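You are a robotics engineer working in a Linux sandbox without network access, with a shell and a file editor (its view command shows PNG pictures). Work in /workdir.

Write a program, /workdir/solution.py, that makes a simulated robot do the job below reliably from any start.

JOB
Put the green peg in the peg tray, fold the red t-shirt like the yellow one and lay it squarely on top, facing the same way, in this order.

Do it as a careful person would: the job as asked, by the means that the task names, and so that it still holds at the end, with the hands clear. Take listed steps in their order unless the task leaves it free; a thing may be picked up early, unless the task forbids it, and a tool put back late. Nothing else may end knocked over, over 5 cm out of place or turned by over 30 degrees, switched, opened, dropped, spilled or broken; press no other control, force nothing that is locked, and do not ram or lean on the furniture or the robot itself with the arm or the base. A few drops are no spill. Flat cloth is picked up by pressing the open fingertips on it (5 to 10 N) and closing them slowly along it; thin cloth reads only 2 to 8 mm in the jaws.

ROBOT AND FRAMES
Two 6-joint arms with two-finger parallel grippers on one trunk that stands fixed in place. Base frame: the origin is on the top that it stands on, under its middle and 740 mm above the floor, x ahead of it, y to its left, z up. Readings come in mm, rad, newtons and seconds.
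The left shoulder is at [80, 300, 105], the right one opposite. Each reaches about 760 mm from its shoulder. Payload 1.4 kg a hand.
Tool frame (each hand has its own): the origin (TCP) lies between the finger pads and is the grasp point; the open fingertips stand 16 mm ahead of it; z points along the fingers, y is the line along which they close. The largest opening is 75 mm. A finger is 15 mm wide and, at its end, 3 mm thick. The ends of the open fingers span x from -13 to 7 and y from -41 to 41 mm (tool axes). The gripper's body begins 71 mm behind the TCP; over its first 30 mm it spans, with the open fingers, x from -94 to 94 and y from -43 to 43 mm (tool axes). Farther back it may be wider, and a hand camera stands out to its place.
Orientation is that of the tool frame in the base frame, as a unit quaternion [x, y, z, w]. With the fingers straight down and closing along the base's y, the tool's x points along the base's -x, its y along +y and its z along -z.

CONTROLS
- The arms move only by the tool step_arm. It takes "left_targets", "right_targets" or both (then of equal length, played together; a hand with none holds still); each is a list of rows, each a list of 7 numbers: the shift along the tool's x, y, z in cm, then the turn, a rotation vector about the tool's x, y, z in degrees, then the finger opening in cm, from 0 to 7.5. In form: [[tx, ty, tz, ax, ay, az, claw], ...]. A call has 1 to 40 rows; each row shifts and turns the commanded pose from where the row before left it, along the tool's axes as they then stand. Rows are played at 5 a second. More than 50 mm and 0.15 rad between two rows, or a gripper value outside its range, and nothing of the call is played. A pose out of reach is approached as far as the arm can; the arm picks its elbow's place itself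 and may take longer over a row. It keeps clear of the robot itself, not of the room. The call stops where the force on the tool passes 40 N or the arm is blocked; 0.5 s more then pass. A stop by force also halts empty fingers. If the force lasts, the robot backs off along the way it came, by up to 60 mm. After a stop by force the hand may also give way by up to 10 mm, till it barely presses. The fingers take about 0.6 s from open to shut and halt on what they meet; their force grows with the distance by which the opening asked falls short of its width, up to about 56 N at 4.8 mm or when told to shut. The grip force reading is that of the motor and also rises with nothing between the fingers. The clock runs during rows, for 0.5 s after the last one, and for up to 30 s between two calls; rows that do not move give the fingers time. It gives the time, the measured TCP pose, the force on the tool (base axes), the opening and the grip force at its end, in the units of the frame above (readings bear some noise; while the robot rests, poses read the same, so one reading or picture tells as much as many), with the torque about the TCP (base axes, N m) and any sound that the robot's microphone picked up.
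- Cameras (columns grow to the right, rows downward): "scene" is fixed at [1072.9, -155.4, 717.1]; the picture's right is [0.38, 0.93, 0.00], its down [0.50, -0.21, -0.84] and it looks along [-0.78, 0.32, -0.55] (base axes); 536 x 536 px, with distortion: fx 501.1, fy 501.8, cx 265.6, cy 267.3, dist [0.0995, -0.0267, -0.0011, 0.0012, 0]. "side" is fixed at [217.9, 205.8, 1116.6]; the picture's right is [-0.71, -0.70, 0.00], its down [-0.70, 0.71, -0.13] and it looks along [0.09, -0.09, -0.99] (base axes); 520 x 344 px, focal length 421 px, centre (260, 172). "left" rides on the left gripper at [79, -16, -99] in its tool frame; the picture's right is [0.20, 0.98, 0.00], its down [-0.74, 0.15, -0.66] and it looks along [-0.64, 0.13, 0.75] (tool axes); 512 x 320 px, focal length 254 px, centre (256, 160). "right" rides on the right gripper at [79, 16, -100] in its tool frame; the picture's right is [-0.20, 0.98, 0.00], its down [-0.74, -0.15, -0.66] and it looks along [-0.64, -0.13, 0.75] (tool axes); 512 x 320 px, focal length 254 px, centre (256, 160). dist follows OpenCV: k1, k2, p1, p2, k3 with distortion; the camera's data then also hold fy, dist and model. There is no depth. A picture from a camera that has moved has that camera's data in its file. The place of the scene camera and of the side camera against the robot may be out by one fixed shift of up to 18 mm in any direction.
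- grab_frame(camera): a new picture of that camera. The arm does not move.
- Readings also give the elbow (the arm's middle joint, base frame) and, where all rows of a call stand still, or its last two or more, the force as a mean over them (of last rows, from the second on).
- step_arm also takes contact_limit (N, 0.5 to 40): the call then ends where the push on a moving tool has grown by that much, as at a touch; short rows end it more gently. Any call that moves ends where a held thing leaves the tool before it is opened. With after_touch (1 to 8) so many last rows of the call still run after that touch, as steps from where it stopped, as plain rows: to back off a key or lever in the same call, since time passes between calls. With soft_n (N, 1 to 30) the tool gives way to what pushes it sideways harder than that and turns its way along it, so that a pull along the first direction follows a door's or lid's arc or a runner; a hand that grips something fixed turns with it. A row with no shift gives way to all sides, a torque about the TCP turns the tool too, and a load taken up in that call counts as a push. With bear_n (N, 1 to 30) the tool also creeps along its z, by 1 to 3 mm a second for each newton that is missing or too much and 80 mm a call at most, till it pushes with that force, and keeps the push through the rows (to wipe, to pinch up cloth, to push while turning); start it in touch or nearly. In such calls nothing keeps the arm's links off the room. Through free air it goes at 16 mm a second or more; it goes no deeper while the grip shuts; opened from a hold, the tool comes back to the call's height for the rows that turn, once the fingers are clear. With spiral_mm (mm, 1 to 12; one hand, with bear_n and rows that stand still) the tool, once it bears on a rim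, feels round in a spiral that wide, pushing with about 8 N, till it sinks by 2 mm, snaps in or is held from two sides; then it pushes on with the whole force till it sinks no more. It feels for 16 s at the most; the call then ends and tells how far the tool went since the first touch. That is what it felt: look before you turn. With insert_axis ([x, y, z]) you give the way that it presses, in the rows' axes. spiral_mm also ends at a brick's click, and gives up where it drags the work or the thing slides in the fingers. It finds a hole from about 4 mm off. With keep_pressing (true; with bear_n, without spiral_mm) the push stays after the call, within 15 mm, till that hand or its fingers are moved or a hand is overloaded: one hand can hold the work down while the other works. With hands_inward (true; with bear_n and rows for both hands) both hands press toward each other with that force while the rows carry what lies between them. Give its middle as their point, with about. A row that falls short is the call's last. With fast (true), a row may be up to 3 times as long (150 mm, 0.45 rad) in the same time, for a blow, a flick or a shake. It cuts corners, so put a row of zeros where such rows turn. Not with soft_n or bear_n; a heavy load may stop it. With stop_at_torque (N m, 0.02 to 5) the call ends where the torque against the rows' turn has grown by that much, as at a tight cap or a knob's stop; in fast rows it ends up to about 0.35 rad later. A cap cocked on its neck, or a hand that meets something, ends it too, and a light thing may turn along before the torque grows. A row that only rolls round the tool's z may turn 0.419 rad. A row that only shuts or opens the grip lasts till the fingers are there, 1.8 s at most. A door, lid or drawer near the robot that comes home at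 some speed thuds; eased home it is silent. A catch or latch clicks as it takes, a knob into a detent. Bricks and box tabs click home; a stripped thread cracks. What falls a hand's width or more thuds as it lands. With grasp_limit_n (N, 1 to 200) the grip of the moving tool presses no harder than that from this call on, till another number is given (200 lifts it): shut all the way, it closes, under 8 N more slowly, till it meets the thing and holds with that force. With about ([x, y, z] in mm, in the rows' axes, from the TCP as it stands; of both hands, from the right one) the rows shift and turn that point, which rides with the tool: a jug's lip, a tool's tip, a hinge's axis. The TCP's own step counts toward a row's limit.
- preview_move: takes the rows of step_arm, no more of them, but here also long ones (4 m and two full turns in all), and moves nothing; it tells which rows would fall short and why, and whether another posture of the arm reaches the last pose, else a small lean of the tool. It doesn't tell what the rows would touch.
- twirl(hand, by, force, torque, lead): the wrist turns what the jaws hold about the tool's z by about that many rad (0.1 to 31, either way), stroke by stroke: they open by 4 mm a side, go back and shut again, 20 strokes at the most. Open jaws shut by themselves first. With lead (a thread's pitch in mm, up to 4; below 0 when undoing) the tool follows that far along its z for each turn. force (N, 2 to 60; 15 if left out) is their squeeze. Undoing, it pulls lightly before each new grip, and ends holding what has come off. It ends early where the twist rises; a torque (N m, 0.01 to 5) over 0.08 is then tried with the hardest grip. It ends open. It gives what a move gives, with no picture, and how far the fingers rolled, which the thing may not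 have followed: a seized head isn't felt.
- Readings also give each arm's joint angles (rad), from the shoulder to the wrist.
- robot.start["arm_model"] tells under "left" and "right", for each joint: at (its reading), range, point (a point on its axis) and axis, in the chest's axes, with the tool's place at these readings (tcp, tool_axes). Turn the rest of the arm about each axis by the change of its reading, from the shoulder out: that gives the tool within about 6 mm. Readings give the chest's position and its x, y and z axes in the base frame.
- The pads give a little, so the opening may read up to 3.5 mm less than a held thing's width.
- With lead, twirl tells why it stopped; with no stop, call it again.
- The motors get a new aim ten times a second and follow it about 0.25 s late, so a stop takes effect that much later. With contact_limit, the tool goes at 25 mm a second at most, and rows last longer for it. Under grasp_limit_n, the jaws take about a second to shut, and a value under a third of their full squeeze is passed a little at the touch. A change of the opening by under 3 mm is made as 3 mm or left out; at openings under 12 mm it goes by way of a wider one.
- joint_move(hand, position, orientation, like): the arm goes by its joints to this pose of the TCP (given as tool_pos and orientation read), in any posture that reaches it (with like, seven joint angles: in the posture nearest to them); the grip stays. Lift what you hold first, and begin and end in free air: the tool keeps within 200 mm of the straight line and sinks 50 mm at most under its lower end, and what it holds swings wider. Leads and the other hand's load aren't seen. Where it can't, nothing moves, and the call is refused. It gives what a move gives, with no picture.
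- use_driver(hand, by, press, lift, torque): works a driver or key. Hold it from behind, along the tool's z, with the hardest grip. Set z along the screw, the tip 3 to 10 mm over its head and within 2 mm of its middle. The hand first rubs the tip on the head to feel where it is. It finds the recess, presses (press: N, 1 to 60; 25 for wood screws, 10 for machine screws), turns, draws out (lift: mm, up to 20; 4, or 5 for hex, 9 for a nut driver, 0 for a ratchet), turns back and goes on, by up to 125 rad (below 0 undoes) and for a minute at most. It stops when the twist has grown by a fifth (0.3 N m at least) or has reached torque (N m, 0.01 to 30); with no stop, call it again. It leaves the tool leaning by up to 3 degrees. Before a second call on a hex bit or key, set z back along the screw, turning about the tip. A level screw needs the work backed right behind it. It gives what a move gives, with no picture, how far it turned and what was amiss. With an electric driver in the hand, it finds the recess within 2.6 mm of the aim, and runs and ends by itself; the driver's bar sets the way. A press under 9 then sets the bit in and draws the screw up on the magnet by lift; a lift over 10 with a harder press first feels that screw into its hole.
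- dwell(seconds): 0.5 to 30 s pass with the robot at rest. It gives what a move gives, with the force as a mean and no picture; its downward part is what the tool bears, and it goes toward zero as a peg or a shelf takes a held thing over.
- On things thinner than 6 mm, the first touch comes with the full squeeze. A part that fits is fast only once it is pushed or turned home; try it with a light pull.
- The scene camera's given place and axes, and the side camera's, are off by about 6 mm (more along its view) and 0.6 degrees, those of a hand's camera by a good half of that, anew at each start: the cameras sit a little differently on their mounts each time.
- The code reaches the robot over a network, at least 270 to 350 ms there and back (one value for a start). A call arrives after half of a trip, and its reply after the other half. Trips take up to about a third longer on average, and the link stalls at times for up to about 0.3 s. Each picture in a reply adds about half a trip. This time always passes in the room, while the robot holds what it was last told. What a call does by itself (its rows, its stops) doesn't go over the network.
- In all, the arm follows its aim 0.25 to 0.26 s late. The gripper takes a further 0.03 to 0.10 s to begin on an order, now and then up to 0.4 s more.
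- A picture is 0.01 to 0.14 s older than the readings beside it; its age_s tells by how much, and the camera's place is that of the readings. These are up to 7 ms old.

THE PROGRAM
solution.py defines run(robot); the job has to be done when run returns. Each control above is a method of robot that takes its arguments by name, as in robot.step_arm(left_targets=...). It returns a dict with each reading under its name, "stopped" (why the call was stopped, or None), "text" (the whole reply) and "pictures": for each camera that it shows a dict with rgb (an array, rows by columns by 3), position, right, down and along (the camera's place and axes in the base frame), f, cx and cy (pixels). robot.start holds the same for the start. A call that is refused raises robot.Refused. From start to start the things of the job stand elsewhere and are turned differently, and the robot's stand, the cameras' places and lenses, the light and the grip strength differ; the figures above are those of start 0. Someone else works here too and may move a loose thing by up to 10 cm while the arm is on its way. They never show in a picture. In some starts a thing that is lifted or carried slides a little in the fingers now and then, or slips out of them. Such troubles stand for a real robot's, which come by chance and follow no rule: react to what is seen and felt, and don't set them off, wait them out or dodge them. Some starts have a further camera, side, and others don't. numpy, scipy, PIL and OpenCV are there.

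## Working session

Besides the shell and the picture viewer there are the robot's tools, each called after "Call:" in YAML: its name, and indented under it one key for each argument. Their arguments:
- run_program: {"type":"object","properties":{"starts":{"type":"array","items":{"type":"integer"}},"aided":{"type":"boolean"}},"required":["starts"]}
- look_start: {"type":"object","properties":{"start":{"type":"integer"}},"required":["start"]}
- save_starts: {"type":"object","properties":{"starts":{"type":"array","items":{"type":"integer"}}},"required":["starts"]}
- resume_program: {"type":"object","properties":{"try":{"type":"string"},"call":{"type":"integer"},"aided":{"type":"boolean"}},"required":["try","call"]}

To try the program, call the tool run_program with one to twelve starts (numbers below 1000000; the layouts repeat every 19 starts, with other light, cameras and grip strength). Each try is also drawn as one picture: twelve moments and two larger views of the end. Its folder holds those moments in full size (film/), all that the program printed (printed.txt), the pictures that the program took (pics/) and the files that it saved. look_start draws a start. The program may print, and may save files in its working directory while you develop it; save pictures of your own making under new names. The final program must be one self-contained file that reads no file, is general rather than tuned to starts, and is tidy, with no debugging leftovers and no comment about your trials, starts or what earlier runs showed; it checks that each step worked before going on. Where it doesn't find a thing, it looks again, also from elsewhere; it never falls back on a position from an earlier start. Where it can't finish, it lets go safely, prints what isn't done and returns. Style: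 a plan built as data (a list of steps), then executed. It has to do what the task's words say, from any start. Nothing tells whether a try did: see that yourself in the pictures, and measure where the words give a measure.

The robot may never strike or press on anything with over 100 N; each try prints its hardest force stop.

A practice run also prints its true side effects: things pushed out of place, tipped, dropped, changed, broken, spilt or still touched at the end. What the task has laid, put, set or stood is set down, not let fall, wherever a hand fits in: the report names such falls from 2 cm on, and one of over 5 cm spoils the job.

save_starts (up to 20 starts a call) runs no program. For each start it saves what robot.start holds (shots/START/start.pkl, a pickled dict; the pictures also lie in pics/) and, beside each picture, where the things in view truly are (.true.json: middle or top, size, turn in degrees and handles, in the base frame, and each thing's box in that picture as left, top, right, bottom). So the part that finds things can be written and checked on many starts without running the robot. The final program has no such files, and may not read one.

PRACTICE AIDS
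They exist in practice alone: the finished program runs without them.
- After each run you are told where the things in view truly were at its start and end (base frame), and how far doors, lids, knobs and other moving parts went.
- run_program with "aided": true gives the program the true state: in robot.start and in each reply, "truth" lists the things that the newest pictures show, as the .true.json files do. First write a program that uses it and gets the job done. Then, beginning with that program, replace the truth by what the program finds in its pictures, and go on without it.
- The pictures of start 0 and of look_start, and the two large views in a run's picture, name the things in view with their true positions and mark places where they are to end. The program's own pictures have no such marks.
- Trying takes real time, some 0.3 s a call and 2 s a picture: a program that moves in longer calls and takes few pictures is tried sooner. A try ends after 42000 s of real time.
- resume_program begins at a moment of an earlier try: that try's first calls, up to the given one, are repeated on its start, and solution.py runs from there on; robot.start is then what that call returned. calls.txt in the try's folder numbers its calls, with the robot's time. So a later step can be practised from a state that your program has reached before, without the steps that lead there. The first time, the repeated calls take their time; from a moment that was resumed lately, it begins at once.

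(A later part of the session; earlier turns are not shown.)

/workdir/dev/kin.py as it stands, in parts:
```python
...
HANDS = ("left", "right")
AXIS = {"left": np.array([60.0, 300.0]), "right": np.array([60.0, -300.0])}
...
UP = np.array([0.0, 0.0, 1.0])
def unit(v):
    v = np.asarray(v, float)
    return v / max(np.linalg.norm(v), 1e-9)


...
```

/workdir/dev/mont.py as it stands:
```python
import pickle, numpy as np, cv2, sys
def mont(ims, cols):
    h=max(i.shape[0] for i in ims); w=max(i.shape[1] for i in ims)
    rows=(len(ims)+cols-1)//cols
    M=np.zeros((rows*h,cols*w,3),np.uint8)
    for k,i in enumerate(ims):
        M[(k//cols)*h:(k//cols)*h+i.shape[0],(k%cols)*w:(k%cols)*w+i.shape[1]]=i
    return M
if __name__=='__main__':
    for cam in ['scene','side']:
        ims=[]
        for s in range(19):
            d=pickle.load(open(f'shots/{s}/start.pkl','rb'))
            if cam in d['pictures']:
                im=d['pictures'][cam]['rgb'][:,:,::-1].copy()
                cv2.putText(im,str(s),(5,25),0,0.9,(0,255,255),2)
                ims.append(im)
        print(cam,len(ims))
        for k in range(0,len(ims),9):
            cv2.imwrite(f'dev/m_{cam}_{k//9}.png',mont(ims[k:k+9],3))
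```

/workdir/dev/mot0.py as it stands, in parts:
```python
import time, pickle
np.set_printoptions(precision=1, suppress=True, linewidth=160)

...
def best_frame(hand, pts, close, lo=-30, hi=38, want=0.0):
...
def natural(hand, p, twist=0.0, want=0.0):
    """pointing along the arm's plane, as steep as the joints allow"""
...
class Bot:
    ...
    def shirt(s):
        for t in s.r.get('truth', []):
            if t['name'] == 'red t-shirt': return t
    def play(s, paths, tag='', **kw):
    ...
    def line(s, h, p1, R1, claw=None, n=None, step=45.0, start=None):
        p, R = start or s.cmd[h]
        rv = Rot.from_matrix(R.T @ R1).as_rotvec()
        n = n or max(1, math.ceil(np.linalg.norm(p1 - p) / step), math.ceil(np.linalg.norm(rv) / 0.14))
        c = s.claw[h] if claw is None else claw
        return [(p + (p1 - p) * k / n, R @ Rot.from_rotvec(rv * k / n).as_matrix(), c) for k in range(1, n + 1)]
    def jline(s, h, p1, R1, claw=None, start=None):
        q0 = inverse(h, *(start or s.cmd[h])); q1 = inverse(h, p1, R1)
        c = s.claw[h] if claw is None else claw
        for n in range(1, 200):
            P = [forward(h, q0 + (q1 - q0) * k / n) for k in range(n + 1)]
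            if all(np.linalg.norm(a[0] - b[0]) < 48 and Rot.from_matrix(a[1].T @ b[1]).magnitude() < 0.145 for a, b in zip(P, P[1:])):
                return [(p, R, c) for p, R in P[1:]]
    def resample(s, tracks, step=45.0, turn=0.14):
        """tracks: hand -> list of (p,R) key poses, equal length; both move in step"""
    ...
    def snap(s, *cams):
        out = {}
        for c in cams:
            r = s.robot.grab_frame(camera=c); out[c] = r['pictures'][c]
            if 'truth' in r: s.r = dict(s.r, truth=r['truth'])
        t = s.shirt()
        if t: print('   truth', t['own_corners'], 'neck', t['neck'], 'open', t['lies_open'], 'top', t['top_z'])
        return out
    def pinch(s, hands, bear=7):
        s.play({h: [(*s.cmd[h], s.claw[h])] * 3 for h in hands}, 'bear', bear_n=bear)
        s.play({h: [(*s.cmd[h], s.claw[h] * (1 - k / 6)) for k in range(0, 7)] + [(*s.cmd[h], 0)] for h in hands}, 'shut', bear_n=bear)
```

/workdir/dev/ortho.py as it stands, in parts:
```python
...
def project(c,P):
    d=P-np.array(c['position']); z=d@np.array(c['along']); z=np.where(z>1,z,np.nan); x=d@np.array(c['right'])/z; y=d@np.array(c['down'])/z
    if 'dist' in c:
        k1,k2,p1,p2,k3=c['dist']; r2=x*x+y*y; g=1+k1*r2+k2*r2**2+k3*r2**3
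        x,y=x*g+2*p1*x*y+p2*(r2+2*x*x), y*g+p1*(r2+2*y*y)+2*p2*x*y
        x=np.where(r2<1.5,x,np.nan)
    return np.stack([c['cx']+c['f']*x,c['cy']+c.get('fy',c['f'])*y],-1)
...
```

View /workdir/dev/o.png

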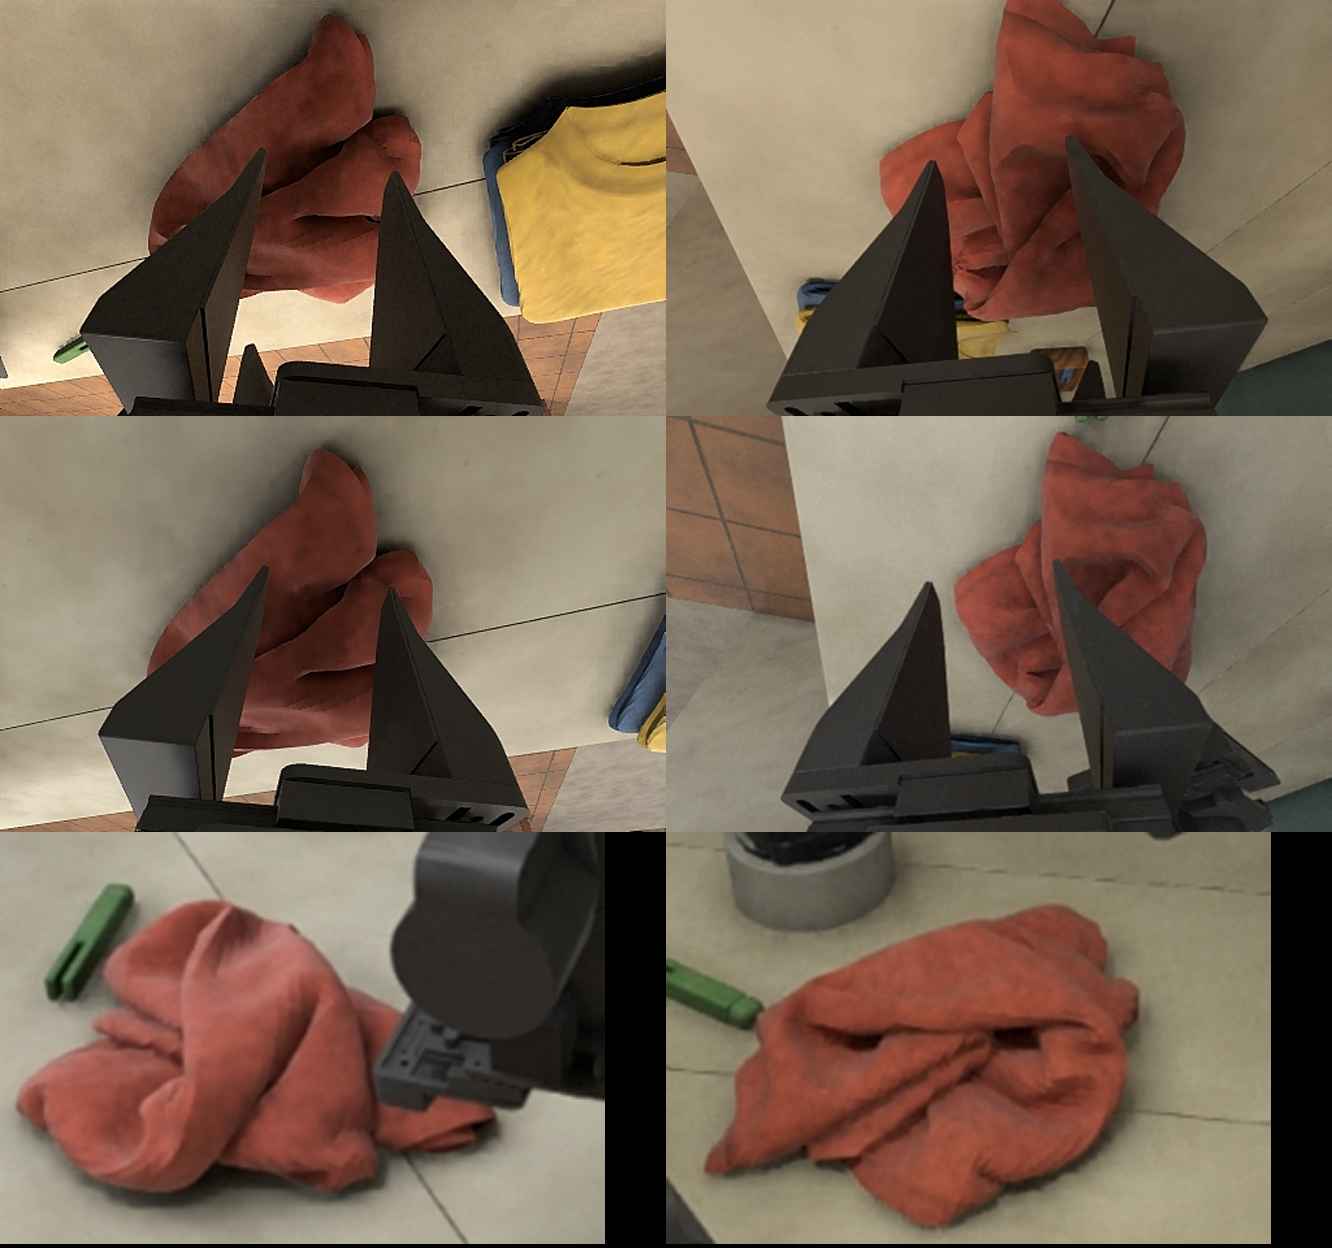

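```bash
cd /workdir; python3 - <<'E'
import cv2,sys,glob,json,numpy as np
sys.path.insert(0,'dev')
from mont import mont
from ortho import project
ims=[]
def tr(s):
    for t in json.load(open(f'shots/{s}/pics/000_side.true.json'))['things']:
        if t['name']=='red t-shirt': return np.array(t['own_corners']+[t['neck']])
def one(f,s,k,half):
    c=json.load(open(f[:-4]+'.json')); im=cv2.imread(f); P=tr(s); uv=project(c,P)
    m=project(c,P[:4].mean(0)+[0,0,20]); M=np.array([[k,0,300-k*m[0]],[0,k,250-k*m[1]]])
    im=cv2.warpAffine(im,M,(600,500),flags=cv2.INTER_CUBIC)
    for i,p in enumerate(uv):
        q=(M@[p[0]-.5,p[1]-.5,1]).astype(int); cv2.circle(im,tuple(q),4,(0,255,0),-1); cv2.putText(im,'0123N'[i],tuple(q+5),0,0.7,(255,255,255),2)
    return im
ims=[one('runs/003_start0/pics/002_left.png',0,1.6,0),one('runs/003_start0/pics/003_right.png',0,1.6,0),one('shots/17/pics/000_side.png',17,4,0),one('shots/15/pics/000_side.png',15,4.5,0),one('shots/4/pics/000_scene.png',4,3,0),one('shots/17/pics/000_scene.png',17,3,0)]
cv2.imwrite('dev/o.png',mont(ims,3))
E
```

```text
(no output)
```

View /workdir/dev/o.png

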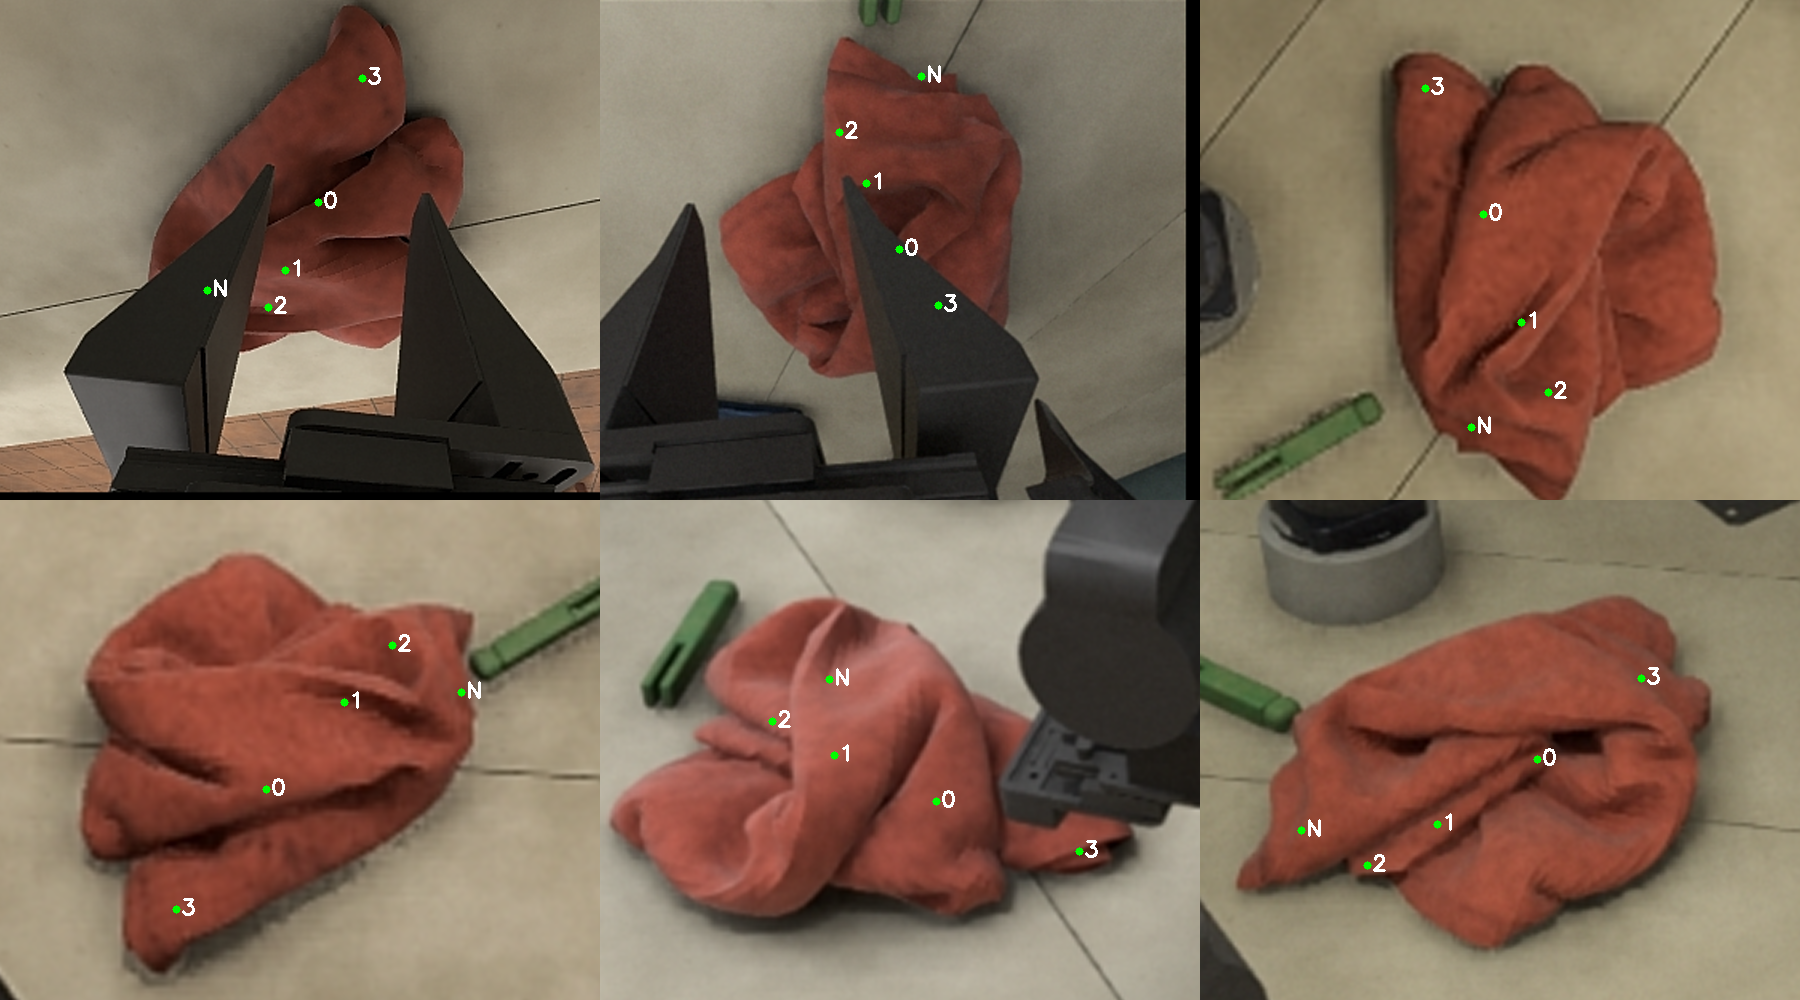

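```bash
cd /workdir; python3 - <<'E'
s=open('dev/mot0.py').read()
s=s.replace("import time, pickle\n","import time, pickle, builtins\ndef print(*a):\n    with open('log.txt','a') as f: builtins.print(*a,file=f)\nPEGS=[(252,-82),(206,-194),(263,-172),(315,-24),(235,-58),(181,-95),(191,-144),(225,153),(117,15),(317,-69),(196,-209),(171,18),(165,81),(273,-64),(156,-32),(247,-120),(233,-151),(59,-107),(191,6)]\ndef layout(robot):\n    p=[t for t in robot.start['truth'] if t['name']=='green peg'][0]['centre']\n    return int(np.argmin([math.hypot(p[0]-a,p[1]-b) for a,b in PEGS]))\n")
s=s.replace("""        s.play({h: [(*s.cmd[h], s.claw[h])] * 3 for h in hands}, 'bear', bear_n=bear)
        s.play({h: [(*s.cmd[h], s.claw[h] * (1 - k / 6)) for k in range(0, 7)] + [(*s.cmd[h], 0)] for h in hands}, 'shut', bear_n=bear)""","""        s.play({h: [(*s.cmd[h], s.claw[h] * (1 - k / 4)) for k in range(0, 5)] for h in hands}, 'shut', **({'bear_n':bear} if bear else {}))""")
open('dev/mot0.py','w').write(s)
E
cat > dev/e2.py <<'E'
def run(robot):
    b = Bot(robot); L = layout(robot)
    t = b.shirt(); oc = np.array(t['own_corners']); c = np.array(t['centre']) * [1, 1, 0]
    A = unit((oc[3] - oc[2]) * [1, 1, 0]); B = np.cross(UP, A); aa = math.atan2(A[1], A[0])
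    H = lambda a, bb, z: c + a * A + bb * B + z * UP
    P = (-135, 35, 1.2); Lb = (100, 17, 1.57); L2 = (75, -40, 1.2); L3 = (-35, -85, 0.0); N = (-100, 58, 0.9)
    var = {0: dict(right=P, left=Lb), 10: dict(right=P, left=Lb), 16: dict(right=P, left=Lb), 12: dict(right=P, left=L2),
           3: dict(left=Lb), 4: dict(right=P), 9: dict(left=L2), 13: dict(left=L3), 1: dict(right=N), 15: dict(right=P, left=Lb)}[L]
    bear = 7 if L in (0, 3, 4) else None
    goal = {}
    for h, (a, bb, cl) in var.items():
        p = H(a, bb, 14 if bear else 8)
        R, m, tl = best_frame(h, [p, p + 90 * UP], aa + cl)
        print(h, p, m, tl); goal[h] = (p, R)
    hands = list(var)
    mv = {h: b.jline(h, goal[h][0] + 90 * UP, goal[h][1], 70) for h in hands}
    for h in HANDS:
        if h not in mv:
            p = np.append(AXIS[h] + [230, 200 if h == 'left' else -200], 250); mv[h] = b.jline(h, p, natural(h, p))
    b.play(mv, 'over')
    b.play({h: b.line(h, *goal[h], step=30) for h in hands}, 'down')
    b.pinch(hands, bear)
    if len(hands) == 2:
        mid = np.array([330., 30, 0]); e = np.array([0, 1., 0]); sg = {'left': 1, 'right': -1}
        tr = {h: [(b.cmd[h][0] + 60 * UP, b.cmd[h][1])] for h in HANDS}
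        for z, w in [(150, 140), (300, 150), (420, 160), (520, 170)]:
            for h in HANDS:
                p = mid + sg[h] * w * e + z * UP
                tr[h].append((p, natural(h, p)))
        b.play(b.resample(tr), 'lift')
        b.snap('scene', 'side')
        for w in [195, 215]:
            tr = {}
            for h in HANDS:
                p = mid + sg[h] * w * e + 520 * UP
                tr[h] = [(p, natural(h, p))]
            b.play(b.resample(tr, 15), 'spread')
            b.snap('scene')
    else:
        h = hands[0]; tr = [(b.cmd[h][0] + 60 * UP, b.cmd[h][1])]
        for z in (200, 400, 600):
            p = np.array([330., 50, z]); tr.append((p, natural(h, p)))
        b.play(b.resample({h: tr}), 'lift')
        b.snap('scene', 'side')
        p = np.array([330., 50, 600]); b.play(b.resample({h: [(p, natural(h, p, 1.3))]}), 'twist')
        b.snap('scene')
E
cat dev/kin.py dev/mot0.py dev/e2.py > solution.py
```

```text
(no output)
```

Call:
run_program:
  starts: [0,10,16,12,3,4,9,13,1,15]
  aided: true

```text
start 0: the program ran to its end; ended at 18 s after 10 calls; force stops 0; side effects: none; picture: runs/004_start0/film.png
truly, at the start (base frame, mm): green peg middle [252.0, -82.0, 8.0], turned 65.0 degrees; peg tray top [421.0, 533.0, 5.0], turned 42.0 degrees; red t-shirt middle [318.0, 105.0, 26.0], its own corners (two of the hem, then the upper outer ends) [[306.0, 119.0, 1.0], [310.0, 52.0, 1.0], [313.0, 10.0, 5.0], [293.0, 200.0, 1.0]], the middle of its top edge [266.0, 2.0, 1.0], 24% lying open; folded yellow t-shirt middle [606.0, 292.0, 31.0], turned 46.0 degrees; folded blue t-shirt middle [605.0, 289.0, 10.0], turned 43.0 degrees; peg tray middle [421.0, 533.0, 15.0], turned 42.0 degrees; blue peg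 middle [410.0, 552.0, 13.0], turned 45.0 degrees
truly, at the end (base frame, mm): green peg middle [252.0, -82.0, 8.0], turned 65.0 degrees; peg tray top [421.0, 533.0, 5.0], turned 42.0 degrees; red t-shirt middle [318.0, 105.0, 26.0], its own corners (two of the hem, then the upper outer ends) [[306.0, 119.0, 1.0], [310.0, 52.0, 1.0], [313.0, 10.0, 5.0], [293.0, 200.0, 1.0]], the middle of its top edge [266.0, 2.0, 1.0], 24% lying open

start 10: the program ran to its end; ended at 24 s after 10 calls; force stops 0; side effects: wj tee is still touched; picture: runs/004_start10/film.png
truly, at the start (base frame, mm): green peg middle [196.0, -209.0, 8.0], turned 64.0 degrees; peg tray top [485.0, 513.0, 5.0], turned 62.0 degrees; red t-shirt middle [347.0, 131.0, 26.0], its own corners (two of the hem, then the upper outer ends) [[336.0, 147.0, 1.0], [332.0, 80.0, 1.0], [330.0, 38.0, 5.0], [334.0, 229.0, 1.0]], the middle of its top edge [283.0, 36.0, 1.0], 24% lying open; folded yellow t-shirt middle [562.0, 252.0, 31.0], turned 49.0 degrees; folded blue t-shirt middle [558.0, 249.0, 10.0], turned 47.0 degrees; peg tray middle [485.0, 513.0, 15.0], turned 62.0 degrees; blue peg middle [468.0, 528.0, 13.0], turned 65.0 degrees
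truly, at the end (base frame, mm): green peg middle [196.0, -209.0, 8.0], turned 64.0 degrees; peg tray top [485.0, 513.0, 5.0], turned 62.0 degrees; red t-shirt middle [346.0, 33.0, 404.0], its own corners (two of the hem, then the upper outer ends) [[378.0, 188.0, 261.0], [380.0, -1.0, 173.0], [344.0, -122.0, 331.0], [339.0, 189.0, 517.0]], the middle of its top edge [341.0, -84.0, 505.0], 14% lying open

start 16: the program ran to its end; ended at 23 s after 10 calls; force stops 0; side effects: wj tee is still touched; picture: runs/004_start16/film.png
truly, at the start (base frame, mm): green peg middle [233.0, -151.0, 8.0], turned -134.0 degrees; peg tray top [401.0, 396.0, 5.0], turned 48.0 degrees; red t-shirt middle [354.0, 79.0, 26.0], its own corners (two of the hem, then the upper outer ends) [[345.0, 96.0, 1.0], [333.0, 30.0, 1.0], [326.0, -12.0, 5.0], [353.0, 178.0, 1.0]], the middle of its top edge [279.0, -8.0, 1.0], 24% lying open; peg tray middle [401.0, 396.0, 15.0], turned 48.0 degrees; blue peg middle [388.0, 415.0, 13.0], turned 51.0 degrees; folded yellow t-shirt middle [578.0, 270.0, 31.0], turned 44.0 degrees; folded blue t-shirt middle [578.0, 267.0, 10.0], turned 42.0 degrees
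truly, at the end (base frame, mm): green peg middle [233.0, -151.0, 8.0], turned -134.0 degrees; peg tray top [401.0, 396.0, 5.0], turned 48.0 degrees; red t-shirt middle [352.0, 49.0, 385.0], its own corners (two of the hem, then the upper outer ends) [[372.0, 225.0, 259.0], [392.0, 46.0, 152.0], [381.0, -138.0, 311.0], [345.0, 194.0, 506.0]], the middle of its top edge [348.0, -82.0, 499.0], 17% lying open

start 12: the program ran to its end; ended at 24 s after 10 calls; force stops 0; side effects: wj tee is still touched; picture: runs/004_start12/film.png
truly, at the start (base frame, mm): green peg middle [165.0, 81.0, 8.0], turned -24.0 degrees; peg tray top [386.0, 547.0, 5.0], turned 71.0 degrees; red t-shirt middle [341.0, 133.0, 26.0], its own corners (two of the hem, then the upper outer ends) [[329.0, 149.0, 1.0], [327.0, 82.0, 1.0], [326.0, 40.0, 5.0], [324.0, 231.0, 1.0]], the middle of its top edge [279.0, 36.0, 1.0], 24% lying open; folded yellow t-shirt middle [608.0, 310.0, 31.0], turned 43.0 degrees; folded blue t-shirt middle [608.0, 308.0, 10.0], turned 41.0 degrees; peg tray middle [386.0, 547.0, 15.0], turned 71.0 degrees; blue peg middle [367.0, 559.0, 13.0], turned 74.0 degrees
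truly, at the end (base frame, mm): green peg middle [165.0, 81.0, 8.0], turned -24.0 degrees; peg tray top [386.0, 547.0, 5.0], turned 71.0 degrees; red t-shirt middle [344.0, 62.0, 473.0], its own corners (two of the hem, then the upper outer ends) [[322.0, 154.0, 419.0], [373.0, 113.0, 271.0], [361.0, -87.0, 364.0], [301.0, 153.0, 447.0]], the middle of its top edge [334.0, -90.0, 512.0], 14% lying open

start 3: the program ran to its end; ended at 21 s after 8 calls; force stops 0; side effects: wj tee is still touched; picture: runs/004_start3/film.png
truly, at the start (base frame, mm): green peg middle [315.0, -24.0, 8.0], turned 12.0 degrees; peg tray top [390.0, 568.0, 5.0], turned 9.0 degrees; red t-shirt middle [294.0, 173.0, 26.0], its own corners (two of the hem, then the upper outer ends) [[281.0, 187.0, 1.0], [284.0, 121.0, 1.0], [287.0, 78.0, 5.0], [270.0, 269.0, 1.0]], the middle of its top edge [241.0, 71.0, 1.0], 24% lying open; peg tray middle [390.0, 568.0, 15.0], turned 9.0 degrees; folded yellow t-shirt middle [660.0, 421.0, 31.0], turned 41.0 degrees; folded blue t-shirt middle [661.0, 420.0, 10.0], turned 39.0 degrees; blue peg middle [391.0, 590.0, 13.0], turned 12.0 degrees
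truly, at the end (base frame, mm): green peg middle [315.0, -24.0, 8.0], turned 12.0 degrees; peg tray top [390.0, 568.0, 5.0], turned 9.0 degrees; red t-shirt middle [351.0, 34.0, 499.0], its own corners (two of the hem, then the upper outer ends) [[332.0, 73.0, 438.0], [384.0, 122.0, 361.0], [415.0, 4.0, 315.0], [357.0, 33.0, 575.0]], the middle of its top edge [287.0, -23.0, 433.0], 13% lying open

start 4: the program ran to its end; ended at 17 s after 8 calls; force stops 0; side effects: wj peg green is still touched; wj tee is still touched; picture: runs/004_start4/film.png
truly, at the start (base frame, mm): green peg middle [235.0, -58.0, 8.0], turned 9.0 degrees; peg tray top [349.0, 503.0, 5.0], turned 50.0 degrees; red t-shirt middle [322.0, 81.0, 26.0], its own corners (two of the hem, then the upper outer ends) [[316.0, 99.0, 1.0], [296.0, 35.0, 1.0], [283.0, -5.0, 5.0], [333.0, 179.0, 1.0]], the middle of its top edge [237.0, 4.0, 1.0], 24% lying open; peg tray middle [349.0, 503.0, 15.0], turned 50.0 degrees; folded yellow t-shirt middle [615.0, 364.0, 31.0], turned 46.0 degrees; folded blue t-shirt middle [614.0, 361.0, 10.0], turned 43.0 degrees; blue peg middle [336.0, 521.0, 13.0], turned 53.0 degrees
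truly, at the end (base frame, mm): green peg middle [269.0, 6.0, 706.0], turned -65.0 degrees; peg tray top [349.0, 503.0, 5.0], turned 50.0 degrees; red t-shirt middle [305.0, -27.0, 522.0], its own corners (two of the hem, then the upper outer ends) [[334.0, -33.0, 309.0], [302.0, -96.0, 328.0], [279.0, 10.0, 537.0], [360.0, 24.0, 503.0]], the middle of its top edge [284.0, -13.0, 745.0], 13% lying open; blue peg middle [336.0, 521.0, 13.0], turned 53.0 degrees; peg tray middle [349.0, 503.0, 15.0], turned 50.0 degrees; folded yellow t-shirt middle [615.0, 364.0, 31.0], turned 46.0 degrees; folded blue t-shirt middle [614.0, 361.0, 10.0], turned 43.0 degrees

start 9: the program ran to its end; ended at 23 s after 8 calls; force stops 0; side effects: wj tee is still touched; picture: runs/004_start9/film.png
truly, at the start (base frame, mm): green peg middle [317.0, -69.0, 8.0], turned -4.0 degrees; peg tray top [485.0, 485.0, 5.0], turned 32.0 degrees; red t-shirt middle [353.0, 203.0, 26.0], its own corners (two of the hem, then the upper outer ends) [[342.0, 218.0, 1.0], [336.0, 152.0, 1.0], [334.0, 110.0, 5.0], [341.0, 301.0, 1.0]], the middle of its top edge [287.0, 109.0, 1.0], 24% lying open; peg tray middle [485.0, 485.0, 15.0], turned 32.0 degrees; blue peg middle [477.0, 506.0, 13.0], turned 35.0 degrees; folded yellow t-shirt middle [676.0, 366.0, 31.0], turned 45.0 degrees; folded blue t-shirt middle [675.0, 363.0, 10.0], turned 43.0 degrees
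truly, at the end (base frame, mm): green peg middle [317.0, -69.0, 8.0], turned -4.0 degrees; peg tray top [485.0, 485.0, 5.0], turned 32.0 degrees; red t-shirt middle [360.0, 21.0, 505.0], its own corners (two of the hem, then the upper outer ends) [[378.0, 67.0, 493.0], [399.0, 101.0, 390.0], [437.0, 49.0, 367.0], [362.0, 65.0, 475.0]], the middle of its top edge [321.0, -53.0, 432.0], 15% lying open

start 13: the program ran to its end; ended at 21 s after 8 calls; force stops 0; side effects: wj tee is still touched; picture: runs/004_start13/film.png
truly, at the start (base frame, mm): green peg middle [273.0, -64.0, 8.0], turned 25.0 degrees; peg tray top [355.0, 448.0, 5.0], turned 84.0 degrees; red t-shirt middle [330.0, 196.0, 26.0], its own corners (two of the hem, then the upper outer ends) [[318.0, 211.0, 1.0], [320.0, 144.0, 1.0], [323.0, 102.0, 5.0], [306.0, 292.0, 1.0]], the middle of its top edge [276.0, 95.0, 1.0], 24% lying open; folded yellow t-shirt middle [559.0, 319.0, 31.0], turned 43.0 degrees; peg tray middle [355.0, 448.0, 15.0], turned 84.0 degrees; folded blue t-shirt middle [559.0, 318.0, 10.0], turned 41.0 degrees; blue peg middle [334.0, 455.0, 13.0], turned 87.0 degrees
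truly, at the end (base frame, mm): green peg middle [273.0, -64.0, 8.0], turned 25.0 degrees; peg tray top [355.0, 448.0, 5.0], turned 84.0 degrees; red t-shirt middle [381.0, 46.0, 428.0], its own corners (two of the hem, then the upper outer ends) [[363.0, 122.0, 473.0], [330.0, 67.0, 470.0], [365.0, 84.0, 282.0], [382.0, -27.0, 269.0]], the middle of its top edge [356.0, 120.0, 296.0], 12% lying open

start 1: the program ran to its end; ended at 18 s after 8 calls; force stops 0; side effects: wj tee is still touched; picture: runs/004_start1/film.png
truly, at the start (base frame, mm): green peg middle [206.0, -194.0, 8.0], turned 13.0 degrees; peg tray top [354.0, 400.0, 5.0], turned 45.0 degrees; red t-shirt middle [334.0, 126.0, 26.0], its own corners (two of the hem, then the upper outer ends) [[331.0, 145.0, 1.0], [298.0, 87.0, 1.0], [278.0, 50.0, 5.0], [365.0, 220.0, 1.0]], the middle of its top edge [235.0, 68.0, 1.0], 24% lying open; peg tray middle [354.0, 400.0, 15.0], turned 45.0 degrees; blue peg middle [342.0, 420.0, 13.0], turned 48.0 degrees; folded yellow t-shirt middle [573.0, 264.0, 31.0], turned 41.0 degrees; folded blue t-shirt middle [575.0, 263.0, 10.0], turned 38.0 degrees
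truly, at the end (base frame, mm): green peg middle [206.0, -194.0, 8.0], turned 13.0 degrees; peg tray top [354.0, 400.0, 5.0], turned 45.0 degrees; red t-shirt middle [364.0, 28.0, 459.0], its own corners (two of the hem, then the upper outer ends) [[424.0, 27.0, 262.0], [380.0, 30.0, 257.0], [315.0, 25.0, 401.0], [381.0, 111.0, 451.0]], the middle of its top edge [344.0, 61.0, 605.0], 11% lying open; blue peg middle [342.0, 420.0, 13.0], turned 48.0 degrees; peg tray middle [354.0, 400.0, 15.0], turned 45.0 degrees; folded yellow t-shirt middle [573.0, 264.0, 31.0], turned 41.0 degrees; folded blue t-shirt middle [575.0, 263.0, 10.0], turned 38.0 degrees

start 15: the program ran to its end; ended at 20 s after 10 calls; force stops 0; side effects: wj tee is still touched; picture: runs/004_start15/film.png
truly, at the start (base frame, mm): green peg middle [247.0, -120.0, 8.0], turned -99.0 degrees; peg tray top [412.0, 441.0, 5.0], turned 23.0 degrees; red t-shirt middle [297.0, 48.0, 26.0], its own corners (two of the hem, then the upper outer ends) [[283.0, 61.0, 1.0], [293.0, -5.0, 1.0], [300.0, -47.0, 5.0], [264.0, 141.0, 1.0]], the middle of its top edge [255.0, -58.0, 1.0], 24% lying open; peg tray middle [412.0, 441.0, 15.0], turned 23.0 degrees; folded yellow t-shirt middle [557.0, 251.0, 31.0], turned 50.0 degrees; blue peg middle [408.0, 463.0, 13.0], turned 26.0 degrees; folded blue t-shirt middle [552.0, 247.0, 10.0], turned 48.0 degrees
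truly, at the end (base frame, mm): green peg middle [247.0, -120.0, 8.0], turned -99.0 degrees; peg tray top [412.0, 441.0, 5.0], turned 23.0 degrees; red t-shirt middle [349.0, 217.0, 356.0], its own corners (two of the hem, then the upper outer ends) [[316.0, 269.0, 296.0], [411.0, 193.0, 151.0], [322.0, 158.0, 158.0], [358.0, 230.0, 507.0]], the middle of its top edge [314.0, 261.0, 363.0], 12% lying open
```

```bash
cd /workdir; ls runs/004_start10; for s in 0 10 16 12 3 4 9 13 1 15; do echo "-- $s"; grep "^\[" runs/004_start$s/log.txt | cut -c1-150| tail -4; done; cat runs/004_start10/log.txt | cut -c1-200; python3 - <<'E'
import cv2,sys,glob
sys.path.insert(0,'dev')
from mont import mont
ims=[]
for s in [10,16,12,15,3,9,13,1,4]:
    f=sorted(glob.glob(f'runs/004_start{s}/pics/*_scene.png'))[-1]
    im=cv2.imread(f); cv2.putText(im,str(s),(5,25),0,0.9,(0,255,255),2); ims.append(im)
cv2.imwrite('dev/o.png',mont(ims,3))
E
```

```text
calls.txt
film
film.png
log.txt
pics
printed.txt
solution.py
-- 0
[6.5s real 13] shut rows 5 stopped=None []
[7.8s real 18] lift rows 19 stopped=None ['right hand out of reach, approached as far as the arm can: row 2 (row 2: the arm would meet the other arm; 
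[15.8s real 40] spread rows 30 stopped=None []
[17.6s real 47] spread rows 2 stopped=None []
-- 10
[12.4s real 318] shut rows 5 stopped=None []
[18.8s real 531] lift rows 27 stopped=None []
[21.4s real 601] spread rows 2 stopped=None []
[23.4s real 654] spread rows 2 stopped=None []
-- 16
[11.7s real 253] shut rows 5 stopped=None []
[17.9s real 466] lift rows 26 stopped=None []
[20.3s real 529] spread rows 2 stopped=None []
[22.4s real 580] spread rows 2 stopped=None []
-- 12
[13.4s real 451] shut rows 5 stopped=None []
[19.0s real 682] lift rows 23 stopped=None []
[21.3s real 751] spread rows 2 stopped=None []
[23.1s real 799] spread rows 2 stopped=None []
-- 3
[4.4s real 19] down rows 3 stopped=None []
[12.1s real 343] shut rows 5 stopped=None []
[16.8s real 540] lift rows 19 stopped=None []
[20.8s real 677] twist rows 10 stopped=None []
-- 4
[3.6s real 18] down rows 3 stopped=None []
[8.1s real 175] shut rows 5 stopped=None []
[11.7s real 279] lift rows 17 stopped=stopped in row 11 (right hand): the arm was blocked; the commanded pose is now the measured one ['right hand out
[16.3s real 399] twist rows 12 stopped=stopped in row 12 (right hand): the arm was blocked; the commanded pose is now the measured one ['right hand ou
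-- 9
[5.0s real 38] down rows 3 stopped=None []
[13.1s real 349] shut rows 5 stopped=None []
[18.6s real 528] lift rows 23 stopped=None []
[22.5s real 647] twist rows 10 stopped=None []
-- 13
[3.4s real 26] down rows 3 stopped=None []
[11.6s real 298] shut rows 5 stopped=None []
[16.4s real 439] lift rows 20 stopped=None []
[20.4s real 530] twist rows 10 stopped=None []
-- 1
[4.3s real 19] down rows 3 stopped=None []
[8.5s real 181] shut rows 5 stopped=None []
[13.0s real 323] lift rows 18 stopped=None []
[17.0s real 455] twist rows 10 stopped=None []
-- 15
[7.6s real 148] shut rows 5 stopped=None []
[9.0s real 196] lift rows 19 stopped=None ['left hand out of reach, approached as far as the arm can: row 2 (row 2: the arm would meet the other arm; 
[17.5s real 489] spread rows 33 stopped=None []
[19.3s real 545] spread rows 2 stopped=None []
right [309.2  -3.2   8. ] 0.16881124238509093 2
left [332.1 231.3   8. ] 0.326323618843001 0
[3.0s real 6] over rows 11 stopped=None []
     right at [302.9  -7.3 103.4] err [-6.3 -4.1  5.4] [-0.1  1.  -0.6] open 69.9 F [-5.9, -6.5, -2.4] 0.1
     left at [329.4 231.7  96.6] err [-2.7  0.4 -1.4] [-0.8  1.5 -2.6] open 69.9 F [4.2, 0.5, 0.9] 0.0
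[4.7s real 27] down rows 4 stopped=None []
     right at [304.4  -4.4  19.4] err [-4.8 -1.2 11.4] [ 0.2  0.8 -0.5] open 69.9 F [-0.6, -0.6, 1.7] 0.1
     left at [332.  231.2  16. ] err [-0.1 -0.1  8. ] [-1.1 -0.6 -0.5] open 69.9 F [-0.6, 0.3, 2.3] 0.1
[12.4s real 318] shut rows 5 stopped=None []
     right at [308.2  -0.3  17.9] err [-1.   2.9  9.9] [ 1.2 -0.1 -0.2] open 2.1 F [0.0, 0.7, 4.4] 55.5
     left at [339.8 230.2  16. ] err [ 7.7 -1.1  8. ] [-1.2 -2.4 -0.4] open 6.0 F [-1.1, -0.1, 4.9] 9.6
[18.8s real 531] lift rows 27 stopped=None []
     left at [326.6 180.7 519. ] err [ -3.4 -19.3  -1. ] [-2.6  0.7 -4.4] open 6.3 F [-2.1, -6.9, -5.2] 11.4
     right at [ 322.4 -120.3  506.6] err [ -7.6  19.7 -13.4] [-1.2  2.5  5.9] open 2.1 F [-2.4, 8.6, -3.0] 56.3
   truth [[366.0, 202.0, 262.0], [363.0, -15.0, 167.0], [347.0, -123.0, 336.0], [332.0, 170.0, 515.0]] neck [331.0, -77.0, 507.0] open 0.13 top 552.0
[21.4s real 601] spread rows 2 stopped=None []
     left at [333.6 191.2 518.5] err [  3.6 -33.8  -1.5] [-3.2  0.7 -8.1] open 6.3 F [0.6, -11.6, -2.1] 12.6
     right at [ 329.2 -126.9  502.7] err [ -0.8  38.1 -17.3] [-0.5  3.7  9.4] open 2.1 F [0.1, 13.5, 4.7] 55.9
   truth [[373.0, 196.0, 261.0], [374.0, -2.0, 168.0], [347.0, -122.0, 329.0], [337.0, 181.0, 516.0]] neck [338.0, -80.0, 502.0] open 0.14 top 548.0
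[23.4s real 654] spread rows 2 stopped=None []
     left at [336.1 199.9 519.4] err [  6.1 -45.1  -0.6] [ -4.8   0.9 -11.5] open 6.9 F [1.7, -16.7, 6.4] 15.5
     right at [ 330.2 -132.1  504.2] err [  0.2  52.9 -15.8] [ 0.5  3.8 13.1] open 2.1 F [-1.1, 16.5, 0.1] 55.9
   truth [[377.0, 189.0, 261.0], [383.0, -2.0, 173.0], [346.0, -122.0, 331.0], [339.0, 189.0, 517.0]] neck [341.0, -84.0, 505.0] open 0.15 top 547.0
```

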